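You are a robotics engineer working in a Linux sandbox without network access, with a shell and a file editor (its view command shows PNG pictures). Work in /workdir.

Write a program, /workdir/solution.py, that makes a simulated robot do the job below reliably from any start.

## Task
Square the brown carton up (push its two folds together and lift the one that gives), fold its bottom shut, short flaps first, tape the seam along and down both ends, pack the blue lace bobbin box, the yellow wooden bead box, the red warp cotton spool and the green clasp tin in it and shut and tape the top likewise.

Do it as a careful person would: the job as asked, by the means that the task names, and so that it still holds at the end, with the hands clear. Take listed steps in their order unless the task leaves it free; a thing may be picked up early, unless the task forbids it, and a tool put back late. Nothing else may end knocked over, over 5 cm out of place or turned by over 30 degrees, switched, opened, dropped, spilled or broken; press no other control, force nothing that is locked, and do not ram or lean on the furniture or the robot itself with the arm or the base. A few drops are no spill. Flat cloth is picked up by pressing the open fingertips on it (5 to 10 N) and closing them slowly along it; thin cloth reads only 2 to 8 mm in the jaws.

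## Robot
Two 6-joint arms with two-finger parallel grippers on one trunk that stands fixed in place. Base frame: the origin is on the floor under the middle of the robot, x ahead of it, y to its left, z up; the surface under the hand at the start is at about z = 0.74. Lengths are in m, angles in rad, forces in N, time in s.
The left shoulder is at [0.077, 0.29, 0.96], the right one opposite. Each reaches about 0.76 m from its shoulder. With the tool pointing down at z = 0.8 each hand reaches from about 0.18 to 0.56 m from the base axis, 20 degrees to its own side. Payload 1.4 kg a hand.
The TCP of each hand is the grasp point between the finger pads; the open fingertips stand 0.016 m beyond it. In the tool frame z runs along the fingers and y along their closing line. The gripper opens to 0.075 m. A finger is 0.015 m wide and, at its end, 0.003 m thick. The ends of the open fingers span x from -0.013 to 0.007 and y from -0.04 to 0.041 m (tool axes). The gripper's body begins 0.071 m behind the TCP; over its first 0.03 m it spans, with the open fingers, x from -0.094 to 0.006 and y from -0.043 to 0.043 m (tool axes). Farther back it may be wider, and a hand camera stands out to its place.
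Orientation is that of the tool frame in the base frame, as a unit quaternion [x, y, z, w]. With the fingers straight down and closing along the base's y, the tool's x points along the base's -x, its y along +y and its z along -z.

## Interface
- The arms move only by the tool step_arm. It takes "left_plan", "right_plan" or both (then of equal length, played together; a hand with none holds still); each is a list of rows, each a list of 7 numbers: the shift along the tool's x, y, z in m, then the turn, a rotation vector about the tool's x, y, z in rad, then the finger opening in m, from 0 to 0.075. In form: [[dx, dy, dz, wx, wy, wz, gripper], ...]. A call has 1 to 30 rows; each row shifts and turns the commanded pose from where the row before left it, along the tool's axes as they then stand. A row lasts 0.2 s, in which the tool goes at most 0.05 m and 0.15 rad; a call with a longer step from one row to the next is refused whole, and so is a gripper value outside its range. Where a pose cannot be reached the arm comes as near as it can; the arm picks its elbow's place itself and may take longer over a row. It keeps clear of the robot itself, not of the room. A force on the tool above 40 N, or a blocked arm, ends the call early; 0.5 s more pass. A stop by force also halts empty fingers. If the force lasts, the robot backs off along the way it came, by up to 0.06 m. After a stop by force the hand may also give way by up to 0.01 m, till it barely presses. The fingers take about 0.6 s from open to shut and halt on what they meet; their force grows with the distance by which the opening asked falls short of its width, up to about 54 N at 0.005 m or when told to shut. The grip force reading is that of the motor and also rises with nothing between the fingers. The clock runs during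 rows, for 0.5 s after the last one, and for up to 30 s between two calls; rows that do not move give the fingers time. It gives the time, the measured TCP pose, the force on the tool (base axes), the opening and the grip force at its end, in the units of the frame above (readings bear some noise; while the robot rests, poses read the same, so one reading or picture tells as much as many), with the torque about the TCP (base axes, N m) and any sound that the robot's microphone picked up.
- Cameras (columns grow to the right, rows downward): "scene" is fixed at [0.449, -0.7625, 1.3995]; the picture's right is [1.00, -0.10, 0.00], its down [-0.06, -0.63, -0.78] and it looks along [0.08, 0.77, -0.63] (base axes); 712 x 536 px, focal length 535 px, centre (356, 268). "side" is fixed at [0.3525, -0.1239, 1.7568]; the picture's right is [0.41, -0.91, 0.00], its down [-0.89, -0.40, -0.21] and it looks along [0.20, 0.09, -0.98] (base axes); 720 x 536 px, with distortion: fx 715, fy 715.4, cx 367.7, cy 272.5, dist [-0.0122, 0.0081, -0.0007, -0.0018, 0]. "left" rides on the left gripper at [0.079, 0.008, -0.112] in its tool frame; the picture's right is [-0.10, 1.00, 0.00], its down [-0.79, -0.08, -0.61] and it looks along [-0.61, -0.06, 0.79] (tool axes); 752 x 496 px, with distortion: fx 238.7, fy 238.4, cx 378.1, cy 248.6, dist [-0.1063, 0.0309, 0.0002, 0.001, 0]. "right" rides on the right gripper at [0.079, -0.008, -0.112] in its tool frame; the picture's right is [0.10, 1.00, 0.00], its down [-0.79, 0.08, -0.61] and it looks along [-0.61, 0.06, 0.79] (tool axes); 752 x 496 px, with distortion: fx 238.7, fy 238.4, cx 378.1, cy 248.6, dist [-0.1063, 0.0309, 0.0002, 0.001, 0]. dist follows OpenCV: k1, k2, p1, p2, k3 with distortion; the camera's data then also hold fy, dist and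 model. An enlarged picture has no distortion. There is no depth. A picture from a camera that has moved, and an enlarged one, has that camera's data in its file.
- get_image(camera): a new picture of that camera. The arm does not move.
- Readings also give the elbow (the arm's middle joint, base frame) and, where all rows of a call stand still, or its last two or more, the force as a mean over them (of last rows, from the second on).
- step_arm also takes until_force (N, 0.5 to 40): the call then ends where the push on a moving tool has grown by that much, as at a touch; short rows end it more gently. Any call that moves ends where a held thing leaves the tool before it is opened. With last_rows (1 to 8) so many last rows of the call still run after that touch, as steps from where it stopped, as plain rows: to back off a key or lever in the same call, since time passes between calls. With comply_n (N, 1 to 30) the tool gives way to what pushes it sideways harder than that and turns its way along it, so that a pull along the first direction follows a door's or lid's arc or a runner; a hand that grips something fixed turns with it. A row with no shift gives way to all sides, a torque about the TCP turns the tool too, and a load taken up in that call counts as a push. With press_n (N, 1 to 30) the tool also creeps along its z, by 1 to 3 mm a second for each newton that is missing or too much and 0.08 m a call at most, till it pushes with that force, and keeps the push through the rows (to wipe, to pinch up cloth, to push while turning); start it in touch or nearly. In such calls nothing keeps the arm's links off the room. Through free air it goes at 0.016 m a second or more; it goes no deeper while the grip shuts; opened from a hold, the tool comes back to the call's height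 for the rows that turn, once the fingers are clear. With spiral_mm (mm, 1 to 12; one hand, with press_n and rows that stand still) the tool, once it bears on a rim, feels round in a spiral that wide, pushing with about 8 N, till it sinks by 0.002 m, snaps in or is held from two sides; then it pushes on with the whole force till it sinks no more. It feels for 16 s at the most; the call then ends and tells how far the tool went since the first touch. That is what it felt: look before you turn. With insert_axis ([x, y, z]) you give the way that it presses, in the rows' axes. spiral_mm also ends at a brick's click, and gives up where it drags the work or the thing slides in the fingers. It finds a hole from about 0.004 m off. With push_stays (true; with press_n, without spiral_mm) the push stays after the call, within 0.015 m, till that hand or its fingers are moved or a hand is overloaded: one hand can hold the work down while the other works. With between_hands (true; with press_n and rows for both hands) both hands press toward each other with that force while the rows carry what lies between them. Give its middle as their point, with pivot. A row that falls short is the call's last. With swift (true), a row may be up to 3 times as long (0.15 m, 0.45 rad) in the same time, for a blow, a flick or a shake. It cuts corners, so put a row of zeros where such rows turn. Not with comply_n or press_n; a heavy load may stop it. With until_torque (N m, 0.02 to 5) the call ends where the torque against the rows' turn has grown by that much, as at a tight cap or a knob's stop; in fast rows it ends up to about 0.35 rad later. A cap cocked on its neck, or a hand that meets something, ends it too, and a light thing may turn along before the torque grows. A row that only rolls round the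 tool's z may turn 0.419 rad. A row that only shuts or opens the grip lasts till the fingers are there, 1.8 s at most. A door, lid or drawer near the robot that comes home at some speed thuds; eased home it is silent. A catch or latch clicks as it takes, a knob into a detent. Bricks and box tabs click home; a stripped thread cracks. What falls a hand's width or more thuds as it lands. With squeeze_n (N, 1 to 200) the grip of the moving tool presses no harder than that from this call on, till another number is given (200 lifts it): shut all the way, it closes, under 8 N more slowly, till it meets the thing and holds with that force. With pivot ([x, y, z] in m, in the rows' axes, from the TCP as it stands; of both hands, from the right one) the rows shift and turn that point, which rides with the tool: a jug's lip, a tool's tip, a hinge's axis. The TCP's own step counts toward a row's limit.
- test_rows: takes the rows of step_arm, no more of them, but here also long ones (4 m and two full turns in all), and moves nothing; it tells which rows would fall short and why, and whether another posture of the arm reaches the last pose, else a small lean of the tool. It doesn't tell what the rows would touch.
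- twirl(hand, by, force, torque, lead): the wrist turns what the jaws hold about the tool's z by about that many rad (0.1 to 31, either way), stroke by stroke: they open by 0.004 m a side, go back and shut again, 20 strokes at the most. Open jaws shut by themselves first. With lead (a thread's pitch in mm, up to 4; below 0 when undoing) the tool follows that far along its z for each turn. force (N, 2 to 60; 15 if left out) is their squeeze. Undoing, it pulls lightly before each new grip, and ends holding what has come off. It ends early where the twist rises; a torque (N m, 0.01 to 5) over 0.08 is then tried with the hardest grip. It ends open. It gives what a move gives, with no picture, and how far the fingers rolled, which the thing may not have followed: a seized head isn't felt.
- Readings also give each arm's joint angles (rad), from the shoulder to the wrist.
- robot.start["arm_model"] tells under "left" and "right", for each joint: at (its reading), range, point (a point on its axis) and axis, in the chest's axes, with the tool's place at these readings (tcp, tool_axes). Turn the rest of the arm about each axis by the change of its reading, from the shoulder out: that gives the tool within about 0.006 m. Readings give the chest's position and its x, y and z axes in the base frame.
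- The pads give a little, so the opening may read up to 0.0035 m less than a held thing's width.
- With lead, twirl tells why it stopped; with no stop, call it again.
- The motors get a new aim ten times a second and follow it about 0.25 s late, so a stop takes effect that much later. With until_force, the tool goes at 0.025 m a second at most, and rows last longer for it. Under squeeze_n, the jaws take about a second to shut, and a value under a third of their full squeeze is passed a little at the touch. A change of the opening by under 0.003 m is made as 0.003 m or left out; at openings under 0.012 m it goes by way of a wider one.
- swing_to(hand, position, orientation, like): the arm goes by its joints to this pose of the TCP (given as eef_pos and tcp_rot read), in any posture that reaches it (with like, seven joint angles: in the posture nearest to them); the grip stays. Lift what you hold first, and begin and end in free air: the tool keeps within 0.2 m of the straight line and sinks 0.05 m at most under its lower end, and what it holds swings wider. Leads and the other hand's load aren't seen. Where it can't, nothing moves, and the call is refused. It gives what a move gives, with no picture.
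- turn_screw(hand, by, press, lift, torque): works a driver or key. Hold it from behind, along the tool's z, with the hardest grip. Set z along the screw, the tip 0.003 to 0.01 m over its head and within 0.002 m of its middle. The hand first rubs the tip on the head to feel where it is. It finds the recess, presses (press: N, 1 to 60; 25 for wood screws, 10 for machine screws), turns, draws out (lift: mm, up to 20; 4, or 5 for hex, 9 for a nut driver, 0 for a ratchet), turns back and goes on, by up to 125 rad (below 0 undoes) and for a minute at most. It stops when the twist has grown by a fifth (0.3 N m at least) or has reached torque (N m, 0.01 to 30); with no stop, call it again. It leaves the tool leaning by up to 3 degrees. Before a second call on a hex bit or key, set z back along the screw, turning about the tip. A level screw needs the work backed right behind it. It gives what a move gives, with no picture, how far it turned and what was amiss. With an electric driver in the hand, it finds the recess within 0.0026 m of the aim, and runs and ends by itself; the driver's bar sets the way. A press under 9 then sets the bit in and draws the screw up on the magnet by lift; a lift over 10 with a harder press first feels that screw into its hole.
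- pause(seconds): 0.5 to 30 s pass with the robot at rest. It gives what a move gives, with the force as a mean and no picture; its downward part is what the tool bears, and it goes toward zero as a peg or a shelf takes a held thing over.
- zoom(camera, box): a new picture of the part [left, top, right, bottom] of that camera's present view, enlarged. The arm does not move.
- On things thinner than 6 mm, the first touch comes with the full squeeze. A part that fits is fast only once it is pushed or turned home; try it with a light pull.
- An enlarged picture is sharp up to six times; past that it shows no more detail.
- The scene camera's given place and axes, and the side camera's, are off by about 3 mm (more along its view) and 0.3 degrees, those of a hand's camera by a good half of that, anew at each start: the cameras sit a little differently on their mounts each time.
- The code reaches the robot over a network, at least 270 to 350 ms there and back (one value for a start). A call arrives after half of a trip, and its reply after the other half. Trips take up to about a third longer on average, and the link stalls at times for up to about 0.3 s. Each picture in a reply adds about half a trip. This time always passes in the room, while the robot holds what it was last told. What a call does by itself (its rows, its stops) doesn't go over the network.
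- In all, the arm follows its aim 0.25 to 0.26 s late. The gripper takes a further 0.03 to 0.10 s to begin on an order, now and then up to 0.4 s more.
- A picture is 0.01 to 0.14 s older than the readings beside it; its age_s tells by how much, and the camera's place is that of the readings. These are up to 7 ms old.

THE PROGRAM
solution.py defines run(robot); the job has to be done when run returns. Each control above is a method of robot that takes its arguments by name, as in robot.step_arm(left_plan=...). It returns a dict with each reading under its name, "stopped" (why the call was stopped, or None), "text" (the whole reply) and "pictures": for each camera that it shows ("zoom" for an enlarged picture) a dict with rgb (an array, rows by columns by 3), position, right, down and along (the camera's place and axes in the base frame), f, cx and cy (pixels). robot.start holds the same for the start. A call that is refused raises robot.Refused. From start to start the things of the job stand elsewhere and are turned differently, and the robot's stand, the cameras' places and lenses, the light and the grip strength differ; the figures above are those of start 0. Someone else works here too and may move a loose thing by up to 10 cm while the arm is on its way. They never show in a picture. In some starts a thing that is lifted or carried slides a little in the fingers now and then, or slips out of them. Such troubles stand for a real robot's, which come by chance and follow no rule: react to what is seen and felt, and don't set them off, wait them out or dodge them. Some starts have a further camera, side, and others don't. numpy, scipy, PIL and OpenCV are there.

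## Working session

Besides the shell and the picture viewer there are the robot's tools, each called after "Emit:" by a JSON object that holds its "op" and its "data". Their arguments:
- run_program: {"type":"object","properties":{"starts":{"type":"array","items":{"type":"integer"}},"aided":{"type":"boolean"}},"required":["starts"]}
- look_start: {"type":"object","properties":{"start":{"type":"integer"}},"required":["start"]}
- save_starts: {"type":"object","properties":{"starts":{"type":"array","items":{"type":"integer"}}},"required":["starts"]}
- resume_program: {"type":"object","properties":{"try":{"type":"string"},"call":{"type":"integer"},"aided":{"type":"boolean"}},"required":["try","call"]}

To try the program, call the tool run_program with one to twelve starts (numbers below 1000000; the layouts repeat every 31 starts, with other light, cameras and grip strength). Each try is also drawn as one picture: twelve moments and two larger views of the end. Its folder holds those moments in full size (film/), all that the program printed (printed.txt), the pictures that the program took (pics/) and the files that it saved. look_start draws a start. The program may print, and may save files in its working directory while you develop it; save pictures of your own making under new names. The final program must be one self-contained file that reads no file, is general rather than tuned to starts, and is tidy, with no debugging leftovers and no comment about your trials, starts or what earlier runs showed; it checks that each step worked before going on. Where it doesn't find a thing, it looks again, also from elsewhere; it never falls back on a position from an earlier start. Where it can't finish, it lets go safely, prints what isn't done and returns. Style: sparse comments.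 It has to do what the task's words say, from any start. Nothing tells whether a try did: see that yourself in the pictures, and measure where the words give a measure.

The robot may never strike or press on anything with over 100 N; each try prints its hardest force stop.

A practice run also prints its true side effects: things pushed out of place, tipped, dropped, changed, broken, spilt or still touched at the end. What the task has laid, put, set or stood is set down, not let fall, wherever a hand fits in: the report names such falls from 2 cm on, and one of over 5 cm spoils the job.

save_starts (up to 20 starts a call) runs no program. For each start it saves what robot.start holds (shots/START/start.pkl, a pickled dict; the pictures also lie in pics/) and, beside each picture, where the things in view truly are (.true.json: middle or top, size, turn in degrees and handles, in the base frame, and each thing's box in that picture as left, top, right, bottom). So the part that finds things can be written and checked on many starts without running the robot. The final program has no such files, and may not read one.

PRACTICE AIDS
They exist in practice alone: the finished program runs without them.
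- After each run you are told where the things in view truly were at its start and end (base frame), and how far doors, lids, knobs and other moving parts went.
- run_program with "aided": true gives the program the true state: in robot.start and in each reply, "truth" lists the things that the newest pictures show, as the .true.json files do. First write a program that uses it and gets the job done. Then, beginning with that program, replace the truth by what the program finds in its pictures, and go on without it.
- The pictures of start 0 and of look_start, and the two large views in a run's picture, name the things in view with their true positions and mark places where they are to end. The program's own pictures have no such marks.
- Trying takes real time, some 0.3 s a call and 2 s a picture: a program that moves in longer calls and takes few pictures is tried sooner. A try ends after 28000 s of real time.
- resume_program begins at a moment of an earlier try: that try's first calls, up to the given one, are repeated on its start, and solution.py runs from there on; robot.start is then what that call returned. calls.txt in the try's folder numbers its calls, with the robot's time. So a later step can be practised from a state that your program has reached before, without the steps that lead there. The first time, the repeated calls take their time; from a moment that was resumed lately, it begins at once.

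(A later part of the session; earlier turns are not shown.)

```bash
cd /workdir/src; wc -l *.py; grep -n "def seal" -A70 i_tape.py
```

```text
   121 a_base.py
   200 b_arm.py
   105 c_geo.py
     1 cfg.py
   293 d_eye.py
   190 dev.py
   181 e_find.py
   147 f_carton.py
   158 f_things.py
    67 fake.py
    97 g_square.py
    77 h_fold.py
   107 i_tape.py
   122 j_turn.py
   126 k_pack.py
   124 l_job.py
    72 lib.py
    18 x_job.py
    12 x_t.py
    38 x_t2.py
  2256 total
```

```bash
cd /workdir/src; cat a_base.py b_arm.py
```

```text
import numpy as np
import cv2
from scipy import ndimage
from scipy.linalg import block_diag
from scipy.optimize import differential_evolution
from scipy.spatial import ConvexHull
from scipy.spatial.transform import Rotation as Rot

TABLE = 0.74
UP = np.array([0.0, 0.0, 1.0])
HANDS = ('left', 'right')
OPEN = 0.075
TIP = 0.016
rad = np.radians


class Trouble(Exception):
    pass


def other(hand):
    return HANDS[hand == 'left']


def vec(*a):
    return np.array(a, float)


def unit(v):
    v = np.asarray(v, float)
    return v / np.linalg.norm(v)


def rot(axis, angle):
    return Rot.from_rotvec(unit(axis) * angle).as_matrix()


def frame(z, x):
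    """Tool axes with the fingers along z and the camera side as near to x as can be."""
    z = unit(z)
    x = unit(np.asarray(x, float) - z * (z @ x))
    return np.column_stack([x, np.cross(z, x), z])


def heading(a):
    return vec(np.cos(a), np.sin(a), 0)


def bearing(v):
    return np.arctan2(v[1], v[0])


def wrap(a, period=2 * np.pi):
    return (a + period / 2) % period - period / 2


def mix(a, b, angle):
    return np.cos(angle) * a + np.sin(angle) * b


def cheapest(cost, *bounds):
    found = differential_evolution(lambda x: cost(*x), bounds, popsize=9, maxiter=30, tol=0.02, seed=0, polish=False)
    return found.x, found.fun


class Pose:
    def __init__(self, p, R):
        self.p = np.array(p, float)
        self.R = np.array(R, float)

    def __mul__(self, o):
        return Pose(self.p + self.R @ o.p, self.R @ o.R)

    def __call__(self, x):
        return np.asarray(x, float) @ self.R.T + self.p

    def inv(self):
        return Pose(-self.R.T @ self.p, self.R.T)

    def shifted(self, d):
        return Pose(self.p + d, self.R)

    def back(self, d):
        return Pose(self.p - d * self.R[:, 2], self.R)

    def turned(self, axis, angle, about=None):
        r = rot(axis, angle)
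        c = self.p if about is None else np.asarray(about, float)
        return Pose(c + r @ (self.p - c), r @ self.R)

    def toward(self, o, t):
        w = Rot.from_matrix(self.R.T @ o.R).as_rotvec()
        return Pose(self.p + t * (o.p - self.p), self.R @ Rot.from_rotvec(t * w).as_matrix())

    def gap(self, o):
        return np.linalg.norm(o.p - self.p), Rot.from_matrix(self.R.T @ o.R).magnitude()

    def near(self, o, distance, degrees):
        return (np.array(self.gap(o)) < (distance, rad(degrees))).all()

    @property
    def yaw(self):
        return bearing(self.R[:, 0])


def flat_pose(p, yaw):
    return Pose(p, rot(UP, yaw))


def on_table(x):
    return flat_pose((x[0], x[1], TABLE), x[2])


def numbers(pose):
    return vec(pose.p[0], pose.p[1], pose.yaw)


def tip_pose(tip, z, x):
    return Pose(tip, frame(z, x)).back(TIP)


# ---------------------------------------------------------------- arms

SIDE = {'left': -1, 'right': 1}
UPPER, FORE, CRANK = 0.264, np.hypot(0.245, 0.06), np.arctan2(0.06, 0.245)
LINK, REACH, OFFSET = 0.074, 0.1663, 0.044
LOW = vec(-2.583, -1.536, 0.035, -1.536, 0.035, -2.059)
HIGH = vec(3.019, 2.059, 3.054, 1.536, 3.107, 2.059)
STIFFNESS = vec(320, 320, 320, 18, 12, 10)
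LEVEL = np.array([[0, 0, 1], [0, 1, 0], [-1, 0, 0.0]])


def shoulder(hand):
    return vec(0.06, -0.3 * SIDE[hand], 0.96)


def rot_y(a):
    c, s = np.cos(a), np.sin(a)
    return np.array([[c, 0, s], [0, 1, 0], [-s, 0, c]])


def rot_z(a):
    c, s = np.cos(a), np.sin(a)
    return np.array([[c, -s, 0], [s, c, 0], [0, 0, 1]])


def joints(hand, pose):
    """Joint angles for a tool pose, and how far they are from the nearest limit."""
    s = SIDE[hand]
    w = pose((-OFFSET, 0, -REACH)) - shoulder(hand)
    azimuth = bearing(w)
    local = rot_z(-azimuth) @ pose.R
    z = local[:, 2]
    yaw = np.arcsin(np.clip(z[1], -1, 1))
    pitch = wrap(np.arctan2(-z[2], z[0]) - 1) + 1
    roll = bearing(((rot_y(pitch) @ rot_z(yaw) @ LEVEL).T @ local)[:, 0])
    a, b = np.hypot(w[0], w[1]) - 0.02 - LINK * np.cos(pitch), w[2] + LINK * np.sin(pitch)
    d = np.hypot(a, b)
    bend = np.arccos(np.clip((d * d - UPPER ** 2 - FORE ** 2) / (2 * UPPER * FORE), -1, 0.98))
    lean = np.arctan2(a, b) - np.arctan2(FORE * np.sin(bend), UPPER + FORE * np.cos(bend))
    q = vec(s * azimuth, lean, bend + CRANK, pitch - lean - bend - CRANK + np.pi / 2, np.pi / 2 - s * yaw, s * roll)
    return q, min((q - LOW).min(), (HIGH - q).min(), 8 * (UPPER + FORE - 0.008 - d))


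def chain(hand, q):
    """Elbow, pitch joint, wrist and tool pose for joint angles."""
    s = SIDE[hand]
    pitch = q[1] + q[2] + q[3] - np.pi / 2
    out = heading(s * q[0])
    elbow = shoulder(hand) + 0.02 * out + UPPER * mix(UP, out, q[1])
    knuckle = elbow + FORE * mix(UP, out, q[1] + q[2] - CRANK)
    wrist = knuckle + LINK * mix(out, -UP, pitch)
    R = rot_z(s * q[0]) @ rot_y(pitch) @ rot_z(s * (np.pi / 2 - q[4])) @ LEVEL @ rot_z(s * q[5])
    return elbow, knuckle, wrist, Pose(wrist + R @ (OFFSET, 0, REACH), R)


def tool(hand, q):
    return chain(hand, q)[3]


def margin(hand, poses):
    return min(joints(hand, p)[1] for p in poses)


def eased(hand, pose, room=rad(8)):
    """The pose, pitched about the fingertips as little as it takes to lie well within reach."""
    across = np.cross(UP, pose.p - shoulder(hand))
    options = [pose.turned(across, rad(a), pose((0, 0, TIP))) for a in sorted(range(-60, 61, 2), key=abs)]
    return max(options, key=lambda p: min(joints(hand, p)[1], room))


def within_reach(hand, pose):
    return pose if joints(hand, pose)[1] > rad(1) else eased(hand, pose, rad(2))


def leaning(hand, pose, force, at=None):
    """The command under which the soft arm, held at pose, pushes with force at a point."""
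    q = joints(hand, pose)[0]
    local = pose.inv()(pose((0, 0, TIP)) if at is None else at)
    here = tool(hand, q)(local)
    torque = vec(*[(tool(hand, q + 1e-4 * e)(local) - here) @ force / 1e-4 for e in np.eye(6)])
    return tool(hand, q + torque / STIFFNESS)


def actual(hand, pose, fault):
    """Where a hand truly is, given its reading and its faults: joint zeros, shoulder shift and tool shift."""
    true = tool(hand, joints(hand, pose)[0] + fault[:6])
    return Pose(true(fault[9:]) + fault[6:9], true.R)


def nominal(hand, pose, fault):
    q = joints(hand, Pose(pose(-fault[9:]) - fault[6:9], pose.R))[0] - fault[:6]
    return tool(hand, np.clip(q, np.maximum(LOW + 0.025, vec(-9, -9, CRANK + 0.2, -9, -9, -9)), HIGH - 0.025))


class Arms:
    """Moves the hands by true poses."""

    def __init__(self, robot):
        self.robot = robot
        self.state = robot.start
        self.fault = {h: np.zeros(12) for h in HANDS}
        self.sent = {h: self.reading(h) for h in HANDS}
        self.cmd = dict(self.sent)
        self.grip = {h: OPEN for h in HANDS}
        self.astray = set()
        self.held = {}
        self.heard = ''

    def reading(self, hand):
        return Pose(self.state[hand + '_eef_pos'], Rot.from_quat(self.state[hand + '_tcp_rot']).as_matrix())

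    def read(self, hand):
        return actual(hand, self.reading(hand), self.fault[hand])

    def force(self, hand):
        return np.array(self.state[hand + '_ft_force'])

    def opening(self, hand):
        return self.state[hand + '_opening']

    def correct(self, hand, fault):
        self.fault[hand] = fault
        self.cmd[hand] = actual(hand, self.sent[hand], fault)

    def send(self, track, **options):
        plans = {}
        for h, poses in track.items():
            steps = [a.inv() * b for a, b in zip([self.sent[h]] + poses, poses)]
            plans[h + '_plan'] = [[*map(float, s.p), *map(float, Rot.from_matrix(s.R).as_rotvec()), float(self.grip[h])]
                                  for s in steps]
            self.sent[h] = poses[-1]
        self.state = self.robot.step_arm(**plans, **options)
        stopped = self.state['stopped']
        self.heard += self.state.get('heard') or ''
        for h in HANDS:
            if stopped or h + ' hand out of reach' in self.state['text']:
                self.sent[h] = self.reading(h)
                self.astray.add(h)
            self.cmd[h] = actual(h, self.sent[h], self.fault[h])
        for h, (name, width, _, _) in list(self.held.items()):
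            if self.opening(h) < width - 0.012 or f'({h} hand): the held thing left' in str(stopped):
                del self.held[h]
                raise Trouble(f'the {name} slipped from the fingers')
        if stopped:
            raise Trouble(f'an arm was stopped ({stopped})')

    def follow(self, ways, between, step, turn, grip, rest, **options):
        self.grip.update(grip or {})
        for h in grip or {}:
            ways.setdefault(h, [self.cmd[h]])
        track, last = {h: [self.sent[h]] for h in ways}, dict(self.cmd)
        for k in range(max(map(len, ways.values()))):
            goals = {h: within_reach(h, w[min(k, len(w) - 1)]) for h, w in ways.items()}
            legs = {h: between(h, last[h], goals[h]) for h in ways}
            n = 1
            while True:
                rows = {h: track[h][-1:] + [nominal(h, leg(i / n), self.fault[h]) for i in range(1, n + 1)] for h, leg in legs.items()}
                worst = max(max(d / step, a / turn) for r in rows.values() for d, a in map(Pose.gap, r, r[1:]))
                if worst <= 1.0001:
                    break
                if n > 150:
                    raise Trouble('no smooth way for an arm')
                n = max(n + 1, int(n * worst))
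            last = goals
            for h in ways:
                track[h] += rows[h][1:]
        track = {h: t[1:] + t[-1:] * rest for h, t in track.items()}
        for i in range(0, max(map(len, track.values())), 30):
            self.send({h: t[i:i + 30] for h, t in track.items()}, **options)

    @staticmethod
    def ways(left, right):
        return {h: [w] if isinstance(w, Pose) else list(w) for h, w in zip(HANDS, (left, right)) if w is not None}

    def move(self, left=None, right=None, step=0.025, turn=0.12, grip=None, rest=0, **options):
        """Straight legs through the given poses; both hands keep in step."""
        self.follow(self.ways(left, right), lambda h, a, b: lambda t: a.toward(b, t), step, turn, grip, rest, **options)

    def travel(self, left=None, right=None, step=0.048, turn=0.145, grip=None, rest=0, **options):
        """Like move, with each leg even in the joint angles."""
        def between(h, a, b):
            qa, qb = joints(h, a)[0], joints(h, b)[0]
            return lambda t: a if t == 0 else b if t == 1 else tool(h, qa + t * (qb - qa))
        self.follow(self.ways(left, right), between, step, turn, grip, rest, **options)

    def reset(self, hand):
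        """In free air: makes the robot's commanded pose a known one again."""
        pose = self.reading(hand)
        self.state = self.robot.swing_to(hand=hand, position=pose.p.tolist(),
                                         orientation=Rot.from_matrix(pose.R).as_quat().tolist(),
                                         like=list(self.state[hand + '_joint angles']))
        self.sent[hand] = pose
        self.correct(hand, self.fault[hand])
        self.astray.discard(hand)

    def pause(self, seconds):
        self.state = self.robot.pause(seconds=seconds)

    def jaws(self, hand, opening, squeeze=200):
        self.move(grip={hand: opening}, rest=2, squeeze_n=squeeze)
```

```bash
cd /workdir/src; cat c_geo.py d_eye.py
```

```text
# ---------------------------------------------------------------- room for the hands

PLATFORM = flat_pose((-0.03, 0, 0.8), 0), (0.2, 0.43, 0.05)
WALL = flat_pose((0, 0.76, 1), 0), (1, 0.3, 1)
NOTHING = np.zeros((0, 4))


def hand_balls(opening=0.0):
    """The hand as balls (x, y, z, radius) in the tool frame."""
    balls = []
    for s in (-1, 1):
        y = s * opening / 2
        balls += [(x, y + s * r, z, r) for z, r, xs in ((0.013, 0.002, (0.005, -0.011)), (-0.005, 0.0045, (0.003, -0.013)),
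                                                        (-0.025, 0.0075, (0, -0.02)), (-0.045, 0.011, (-0.004, -0.035)),
                                                        (-0.062, 0.014, (-0.008, -0.035, -0.064))) for x in xs]
        balls += [(x, s * 0.031, -0.085, 0.013) for x in (-0.006, -0.044, -0.082)]
    balls += [(x, 0, -0.085, 0.013) for x in (-0.006, -0.082)]
    balls += [(-0.044, 0, z, 0.033) for z in (-0.115, -0.14)] + [(-0.044, 0, -0.17, 0.045)]
    balls += [(0.079, 0, -0.112, 0.02), (0.05, 0, -0.12, 0.008), (0.025, 0, -0.127, 0.008), (0, 0, -0.133, 0.008)]
    return np.array(balls)


def placed(pose, balls):
    return np.column_stack([pose(balls[:, :3]), balls[:, 3]])


def arm_balls(hand, pose, opening=0.0, load=NOTHING):
    elbow, knuckle, wrist, _ = chain(hand, joints(hand, pose)[0])
    motor = wrist + 0.062 * np.cross(unit(wrist - knuckle), unit(np.cross(UP, wrist - shoulder(hand))))
    links = [(*(knuckle + wrist) / 2, 0.045), (*motor, 0.037)] + [(*(knuckle + t * (elbow - knuckle)), 0.042) for t in np.linspace(0, 1, 5)]
    links += [(*(elbow + t * (shoulder(hand) - elbow)), 0.045) for t in (0.2, 0.4, 0.6, 0.8, 1)]
    return np.vstack([placed(pose, hand_balls(opening)), placed(pose, load), links])


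def clear_of_box(balls, pose, half):
    d = np.abs(pose.inv()(balls[:, :3])) - half
    return (np.linalg.norm(np.maximum(d, 0), axis=1) + np.minimum(d.max(axis=1), 0) - balls[:, 3]).min()


def clear_of_balls(a, b):
    return (np.linalg.norm(a[:, None, :3] - b[None, :, :3], axis=2) - a[:, None, 3] - b[None, :, 3]).min()


def clear_of_room(balls, boxes):
    return min([(balls[:, 2] - balls[:, 3]).min() - TABLE] + [clear_of_box(balls, *b) for b in boxes])


def route(hand, start, goal, boxes, avoided, opening, load):
    """Poses to pass on the way, even in the joint angles, that keep clear of the boxes and the other arm."""
    def room(pose):
        balls = arm_balls(hand, pose, opening, load)
        return min(clear_of_room(balls, boxes), clear_of_balls(balls, avoided))

    ends = [(p.p, room(p)) for p in (start, goal)]

    def worst(way):
        q = [joints(hand, p)[0] for p in [start] + way]
        found = 1.0
        for a, b in zip(q, q[1:]):
            for t in np.linspace(0, 1, 3 + int(np.abs(b - a).max() / 0.12))[1:]:
                pose = tool(hand, a + t * (b - a))
                need = min([0.035] + [c + 0.25 * np.linalg.norm(pose.p - p) - 0.004 for p, c in ends])
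                found = min(found, room(pose) - need)
        return found

    def lifted(pose, up, home):
        return eased(hand, pose.shifted(up * UP + home * unit((shoulder(hand) - pose.p) * (1, 1, 0))))

    options = [[goal]]
    for up, home in (0.05, 0), (0.1, 0), (0.15, 0.03), (0.2, 0.06), (0.1, 0.1), (0.25, 0.1):
        top = max(start.p[2], goal.p[2]) + up - 0.05
        a, b = [lifted(p, max(top - p.p[2], up / 2), home) for p in (start, goal)]
        middle = lifted(tool(hand, (joints(hand, start)[0] + joints(hand, goal)[0]) / 2), up, home)
        options += [w for w in ([middle, goal], [a, goal], [b, goal], [a, b, goal], [a, middle, b, goal]) if margin(hand, w[:-1]) > 0]
    best, most = None, -1.0
    for way in options:
        found = worst(way)
        if found > most:
            best, most = way, found
        if most >= 0:
            break
    return best, most


def go(A, boxes, grip=None, **goals):
    """Takes the hands through free air to their goals."""
    ways = {}
    for h, goal in goals.items():
        o = other(h)
        there, bound = [arm_balls(o, p, A.grip[o], A.load[o]) for p in (A.cmd[o], goals.get(o, A.cmd[o]))]
        opening = (grip or {}).get(h, A.grip[h])
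        ways[h], room = route(h, A.cmd[h], goal, boxes, np.vstack([there, bound]), max(A.grip[h], opening), A.load[h])
        mine = arm_balls(h, goal, opening)
        ends = clear_of_room(mine, boxes), clear_of_balls(mine, bound)
        if room < -0.012 or ends[0] < 0.004 or ends[1] < 0.03:
            log('   !!route', h, len(ways[h]), round(room, 3), np.round(ends, 3))
        if room < -0.04 or ends[1] < 0.005 or clear_of_box(mine, *WALL) < -0.02:
            raise Trouble(f'the {h} arm has no free way')
    if ways:
        A.travel(**ways, grip=grip)
    for h in A.astray & set(goals):
        A.reset(h)
        A.travel(**{h: goals[h]})


# ---------------------------------------------------------------- pictures

def camera_pose(pic):
    return Pose(pic['position'], Rot.from_matrix(np.column_stack([pic['right'], pic['down'], pic['along']])).as_matrix())


def nudge(x):
    return Pose(x[:3], Rot.from_rotvec(x[3:6]).as_matrix())


class View:
    """A picture, with colours scaled to make the table grey, and the balls that hide parts of it."""

    def __init__(self, pic, pose, balls, name='', slack=(0.002, 0.007)):
        self.pose, self.balls, self.name, self.slack = pose, balls, name, np.repeat(slack, 3)
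        self.focal = vec(pic['f'], pic.get('fy', pic['f']))
        self.centre = vec(pic['cx'], pic['cy']) - 0.5
        self.dist = pic.get('dist', (0,) * 5)
        self.rgb = np.asarray(pic['rgb'], np.float32)
        spots = np.array([(x, y, TABLE) for x in np.arange(0.33, 0.63, 0.015) for y in np.arange(-0.55, 0.4, 0.015)])
        colours = self.sample(self.rgb, self.project(spots[self.sees(spots)])) + 1
        colours = colours[np.abs(np.log(colours / colours[:, 1:2])).max(axis=1) < 0.3]
        self.grey = np.median(colours, axis=0) if len(colours) > 15 else vec(110, 115, 110)

    def project(self, points, pose=None):
        q = (pose or self.pose).inv()(points)
        xy = q[..., :2] / np.maximum(q[..., 2:], 0.3 * np.linalg.norm(q, axis=-1, keepdims=True))
        k1, k2, p1, p2, k3 = self.dist
        r = (xy ** 2).sum(axis=-1, keepdims=True)
        xy = xy * (1 + r * (k1 + r * (k2 + r * k3)) + 2 * xy @ vec(p2, p1)[:, None]) + r * vec(p2, p1)
        return xy * self.focal + self.centre

    def colours(self, points):
        return self.sample(self.rgb, self.project(points)) / self.grey

    def sees(self, points):
        uv = self.project(points)
        inside = ((uv > 3) & (uv < vec(*self.rgb.shape[1::-1]) - 4)).all(axis=1)
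        rays = points - self.pose.p
        length = np.linalg.norm(rays, axis=1, keepdims=True)
        centres = self.balls[:, :3] - self.pose.p
        along = rays / length @ centres.T
        hidden = (along > 0) & (along < length) & ((centres ** 2).sum(axis=1) - along ** 2 < self.balls[:, 3] ** 2)
        return inside & ~hidden.any(axis=1) & (rays @ self.pose.R[:, 2] > 0.35 * length[:, 0])

    @staticmethod
    def sample(image, uv):
        if not uv.size:
            return np.zeros(uv.shape[:-1] + image.shape[2:])
        grid = uv.reshape(len(uv), -1, 2).astype(np.float32)
        return cv2.remap(image, grid, None, cv2.INTER_LINEAR, borderMode=cv2.BORDER_REPLICATE).reshape(uv.shape[:-1] + image.shape[2:])


def struck(planes, origin, rays):
    """Where rays enter a convex solid, in ray lengths; infinite for a miss."""
    slope = rays @ planes[:, :3].T
    t = -(planes[:, :3] @ origin + planes[:, 3]) / np.where(np.abs(slope) < 1e-12, 1e-12, slope)
    enter, leave = np.where(slope < 0, t, 0).max(axis=1), np.where(slope < 0, np.inf, t).min(axis=1)
    return np.where(enter < leave, enter, np.inf)


def outline(view, pose, solids, others=(), spacing=4):
    """Points on the outline of convex solids, as weights of their corners, and the outward direction in the picture."""
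    eye, corners = pose.p, np.vstack(solids)
    hulls = [ConvexHull(s) for s in solids]
    ends, shares, outs, first = [], [], [], 0
    for solid, hull in zip(solids, hulls):
        front = hull.equations[:, :3] @ eye + hull.equations[:, 3] > 0
        for face, k in zip(*np.nonzero(front[:, None] & ~front[hull.neighbors])):
            pair = np.delete(hull.simplices[face], k)
            a, b = solid[pair] - eye
            n = int(np.linalg.norm(unit(a) - unit(b)) * view.focal[0] / spacing + 0.6)
            out = unit(np.cross(a, b))
            ends += [first + pair] * n
            shares += list((np.arange(n) + 0.5) / max(n, 1))
            outs += [out * np.sign(out @ (eye - solid.mean(axis=0)))] * n
        first += len(solid)
    weights = np.zeros((len(ends), len(corners)))
    if not ends:
        return weights, np.zeros((0, 2))
    ends, shares = np.array(ends), np.array(shares)
    weights[np.arange(len(ends))[:, None], ends] = np.column_stack([1 - shares, shares])
    points = weights @ corners
    beside = points - eye + np.array(outs) * np.linalg.norm(points - eye, axis=1, keepdims=True) * 1.2 / view.focal[0]
    keep = view.sees(view.pose(pose.inv()(points)))
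    for hull in hulls:
        keep &= np.isinf(struck(hull.equations, eye, beside))
    for solid in others:
        keep &= struck(ConvexHull(solid).equations, eye, beside) > 0.97
    uv = view.project(points, pose)
    along = view.project(points + 0.01 * (corners[ends[:, 1]] - corners[ends[:, 0]]), pose) - uv
    normal = along[:, ::-1] * (1, -1) / (np.linalg.norm(along, axis=1, keepdims=True) + 1e-12)
    normal *= np.sign(((view.project(eye + beside, pose) - uv) * normal).sum(axis=1, keepdims=True))
    return weights[keep], normal[keep]


def edge_profiles(view, uv, normal, paint, reach):
    """How much the picture looks like an outer edge of that paint, at half-pixel steps across the outline."""
    steps = np.arange(-reach - 2, reach + 2.1, 0.5)
    spots = uv[:, None] + steps[:, None] * normal[:, None]
    side = normal[:, None, ::-1] * (1, -1)
    colour = sum(view.sample(view.rgb, spots + k * side) for k in (-1.3, 0, 1.3)) / 3 / view.grey
    hue = paint.level((colour[:, 2:] + colour[:, :-2]) / 2)
    gate = ndimage.maximum_filter1d(hue[:, :-6] - hue[:, 6:], 7, axis=1)
    rise = np.linalg.norm(colour[:, 2:-6] + colour[:, 3:-5] - colour[:, 5:-3] - colour[:, 6:-2], axis=2)
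    return np.clip((gate - 0.15) / 0.25, 0, 1) * (rise / (ndimage.maximum_filter1d(rise, 7, axis=1) + 1e-6)) ** 4


class Fit:
    """Fits numbers, and a little slack in each camera's place, to outlines in pictures.

    shapes(x) lists (solids, paint, other solids); place(x, view) is that view's camera pose."""

    def __init__(self, views, shapes, guess, spread, place=lambda x, view: view.pose):
        self.views, self.shapes, self.place, self.size = views, shapes, place, len(guess)
        self.guess = np.concatenate([guess, np.zeros(6 * len(views))])
        self.spread = np.concatenate([spread] + [v.slack for v in views])
        self.all = self.guess.copy()
        self.error = np.array(spread, float)
        self.hits = self.counts = np.zeros((len(views), 1))

    @property
    def x(self):
        return self.all[:self.size]

    @property
    def support(self):
        return self.hits.sum() / (self.counts.sum() + 10)

    def slack(self, k):
        return self.all[self.size + 6 * k:self.size + 6 * k + 6]

    def camera(self, k, x=None):
        return self.place(self.x if x is None else x, self.views[k]) * nudge(self.slack(k))

    def linearise(self, reach):
        tried = [self.x] + list(self.x + 1e-3 * np.diag(self.spread[:self.size]))
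        shapes = [self.shapes(x) for x in tried]
        corners = [np.vstack([s for solids, _, _ in parts for s in solids]) for parts in shapes]
        slopes, edges, owners = [], [], []
        for k, view in enumerate(self.views):
            pose = self.camera(k)
            marks = [outline(view, pose, solids, others) for solids, _, others in shapes[0]]
            weights, normals = block_diag(*[w for w, _ in marks]), np.vstack([n for _, n in marks])
            part = np.repeat(np.arange(len(marks)), [len(n) for _, n in marks])
            points = weights @ corners[0]
            uv = view.project(points, pose)
            shifted = [view.project(weights @ c, self.camera(k, x)) for c, x in zip(corners[1:], tried[1:])]
            shifted += [view.project(points, pose * nudge(1e-3 * d)) for d in np.diag(view.slack)]
            slope = np.zeros((len(uv), len(self.all)))
            slope[:, np.r_[:self.size, self.size + 6 * k:self.size + 6 * k + 6]] = ((np.array(shifted) - uv) * normals).sum(axis=2).T * 1e3
            slopes.append(slope)
            edges += [edge_profiles(view, uv[part == i], normals[part == i], paint, reach) for i, (_, paint, _) in enumerate(shapes[0])]
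            owners.append(part + k * len(marks))
        return np.vstack(slopes), np.vstack(edges), np.concatenate(owners), len(shapes[0])

    def improve(self, reach, search=False):
        slopes, edges, owners, parts = self.linearise(reach)
        count, size = slopes.shape
        steps = np.arange(-reach, reach + 0.1, 0.5)
        known = (self.all - self.guess) / self.spread

        def struck_edges(moves, blur):
            wide = ndimage.maximum_filter1d(edges, 2 * int(2 * blur) + 1, axis=1)
            index = np.rint((moves @ slopes.T + reach) * 2).astype(int)
            return wide[np.arange(count), np.clip(index, 0, len(steps) - 1)] * ((index >= 0) & (index < len(steps)))

        def descend(move, widest):
            for width in np.geomspace(widest, 1.0, 8):
                pull = edges * np.exp(-0.5 * ((steps - (slopes @ move)[:, None]) / width) ** 2)
                mass = pull.sum(axis=1) + 1e-9
                weight = mass / (mass + 1) / (3 + width ** 2)
                normal = slopes.T * weight @ slopes + np.eye(size)
                move = np.linalg.solve(normal, slopes.T @ (weight * (pull @ steps) / mass) - known)
            return move, normal

        tries = [descend(np.zeros(size), reach / 3)]
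        if search and count:
            moves = np.zeros((3000, size))
            moves[:, :self.size] = np.random.default_rng(0).normal(size=(3000, self.size)) - known[:self.size]
            best = np.argsort(-struck_edges(moves, reach / 10).sum(axis=1))[:6]
            tries += [descend(m, reach / 8 + 1) for m in moves[best]]
        moves = np.array([m for m, _ in tries])
        hits = struck_edges(moves, 1)
        k = np.argmax(hits.sum(axis=1) - 1.5 * ((moves + known) ** 2).sum(axis=1))
        self.all = self.all + moves[k] * self.spread
        self.error = (np.sqrt(np.diag(np.linalg.inv(tries[k][1]))) * self.spread)[:self.size]
        self.hits, self.counts = [np.bincount(owners, w, len(self.views) * parts).reshape(-1, parts) for w in (hits[k], None)]
        return self

    def solve(self, reach=30):
        return self.improve(reach, True).improve(max(reach // 3, 6), True).improve(5)


# ---------------------------------------------------------------- shapes

def hue_and_depth(colours):
    mean = colours.mean(axis=-1, keepdims=True)
    chroma = (colours - mean) / (mean + 0.08)
    return np.arctan2(chroma @ (0, 0.866, -0.866), chroma @ (1, -0.5, -0.5)), np.linalg.norm(chroma, axis=-1)


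class Paint:
    """A range of hues (degrees) and saturations, against the table's grey."""

    def __init__(self, hue, width, least, most=9):
        self.hue, self.width, self.least, self.most = rad(hue), rad(width), least, most
        self.tint = 1.15 * np.cos(self.hue - rad([0, 120, 240]))

    def level(self, colours):
        return colours @ self.tint / (colours.mean(axis=-1) + 0.075)

    def covers(self, colours):
        hue, depth = hue_and_depth(colours)
        return (np.abs(wrap(hue - self.hue)) < self.width) & (depth > self.least) & (depth < self.most)


class Label:
    def level(self, colours):
        return 0.7 * np.log(colours[..., 0] + 0.05)


GREY = Paint(0, 181, -1, 0.16)
BROWN, TAPE, CARD, YELLOW = Paint(30, 10, 0.2, 0.52), Paint(28, 8, 0.52), Paint(30, 12, 0.2), Paint(45, 9, 0.45)
RED, GREEN, BLUE = Paint(2, 13, 0.45), Paint(135, 35, 0.2), Paint(-141, 25, 0.2)
CUBE = np.array([(x, y, z) for x in (-1, 1) for y in (-1, 1) for z in (-1, 1)], float)


def block(centre, half):
    return CUBE * half + centre


def drum(centre, radius, half, bevel=0.0, sides=14):
    rings = [(radius, half - bevel)] + [(radius - bevel, half)] * (bevel > 0)
    return np.array([heading(2 * np.pi * k / sides) * r * 1.012 + s * z * UP for k in range(sides) for r, z in rings for s in (-1, 1)]) + centre


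def flat_carton():
    def sheet(length, a, b):
        return np.array([(x, y, z + t) for x in (-length, length) for y, z in (a, b) for t in (-0.0015, 0.0015)])
    return [sheet(0.12, (-0.028, 0.0015), (0.17, 0.0015)), sheet(0.117, (-0.17, 0.0065), (-0.032, 0.0017)),
            sheet(0.117, (0.032, 0.0095), (0.17, 0.0047)), sheet(0.12, (-0.17, 0.01), (0.028, 0.01))]


ITEMS = {'blue lace bobbin box': (BLUE, (0.115, 0.04, 0.028)), 'yellow wooden bead box': (YELLOW, (0.075, 0.05, 0.036)),
         'red warp cotton spool': (RED, (0.047, 0.047, 0.043)), 'green clasp tin': (GREEN, (0.049, 0.049, 0.035))}
ROUND = [name for name, (_, size) in ITEMS.items() if size[0] == size[1]]
GUN_MIDDLE = flat_pose((0.1415, -0.0505, 0.029), 0)


def item_shape(name):
    length, width, height = ITEMS[name][1]
    if name not in ROUND:
        return block((0, 0, height / 2), vec(length, width, height) / 2)
    return drum((0, 0, height / 2), width / 2 - 0.0005, height / 2, 0.004 if 'spool' in name else 0.0)


def gun_parts():
    """Roll and handle; the origin is the roller's middle, x runs from the handle to it."""
    roll = drum((-0.105, 0.058, -0.0005), 0.0525, 0.0262, sides=20)
    handle = block((-0.23, 0.0334, 0.002), (0.0646, 0.009, 0.015))
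    return [([roll], TAPE, [handle]), ([handle], RED, [roll])]


def moved(pose, parts):
    return [([pose(s) for s in solids], paint, [pose(s) for s in others]) for solids, paint, others in parts]


def item_parts(name):
    if 'tin' in name:
        return [([item_shape(name)], GREEN, []), ([drum((0, 0, 0.035), 0.0218, 0.0002)], Label(), [])]
    return [([item_shape(name)], ITEMS[name][0], [])]


def flaps(end, angles):
    """Boxes for the flaps at +x, -x (the long ones), +y and -y, each turned inward by its angle."""
    boxes = []
    for out, angle in zip(np.array([(1, 0, 0), (-1, 0, 0), (0, 1, 0), (0, -1, 0)]), angles):
        hinge = out * (0.07, 0.1, 0) + (end * (0.05 - 0.003 * abs(out[1])) - 0.05) * UP
        axes = np.column_stack([mix(end * UP, -out, angle), np.cross(UP, out), mix(out, end * UP, angle)])
        boxes.append((Pose(hinge + 0.035 * axes[:, 0], axes), vec(0.035, 0.098 if out[0] else 0.067, 0.0015)))
    return boxes


def open_carton(skew, upper, lower):
    """The origin is the middle of the upper rim and y runs along the seam."""
    solids = [block((0, 0, -0.05), (0.0715, 0.1015, 0.0485))] + [p(CUBE * half) for p, half in flaps(1, upper) + flaps(-1, lower)]
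    return [([s @ np.array([[np.cos(skew), np.sin(skew), 0], [0, 1, 0], [0, 0, 1]]) for s in solids], BROWN, [])]


SHAPES = {'carton': [(flat_carton(), BROWN, [])], 'gun': moved(GUN_MIDDLE, gun_parts()), **{name: item_parts(name) for name in ITEMS}}
```

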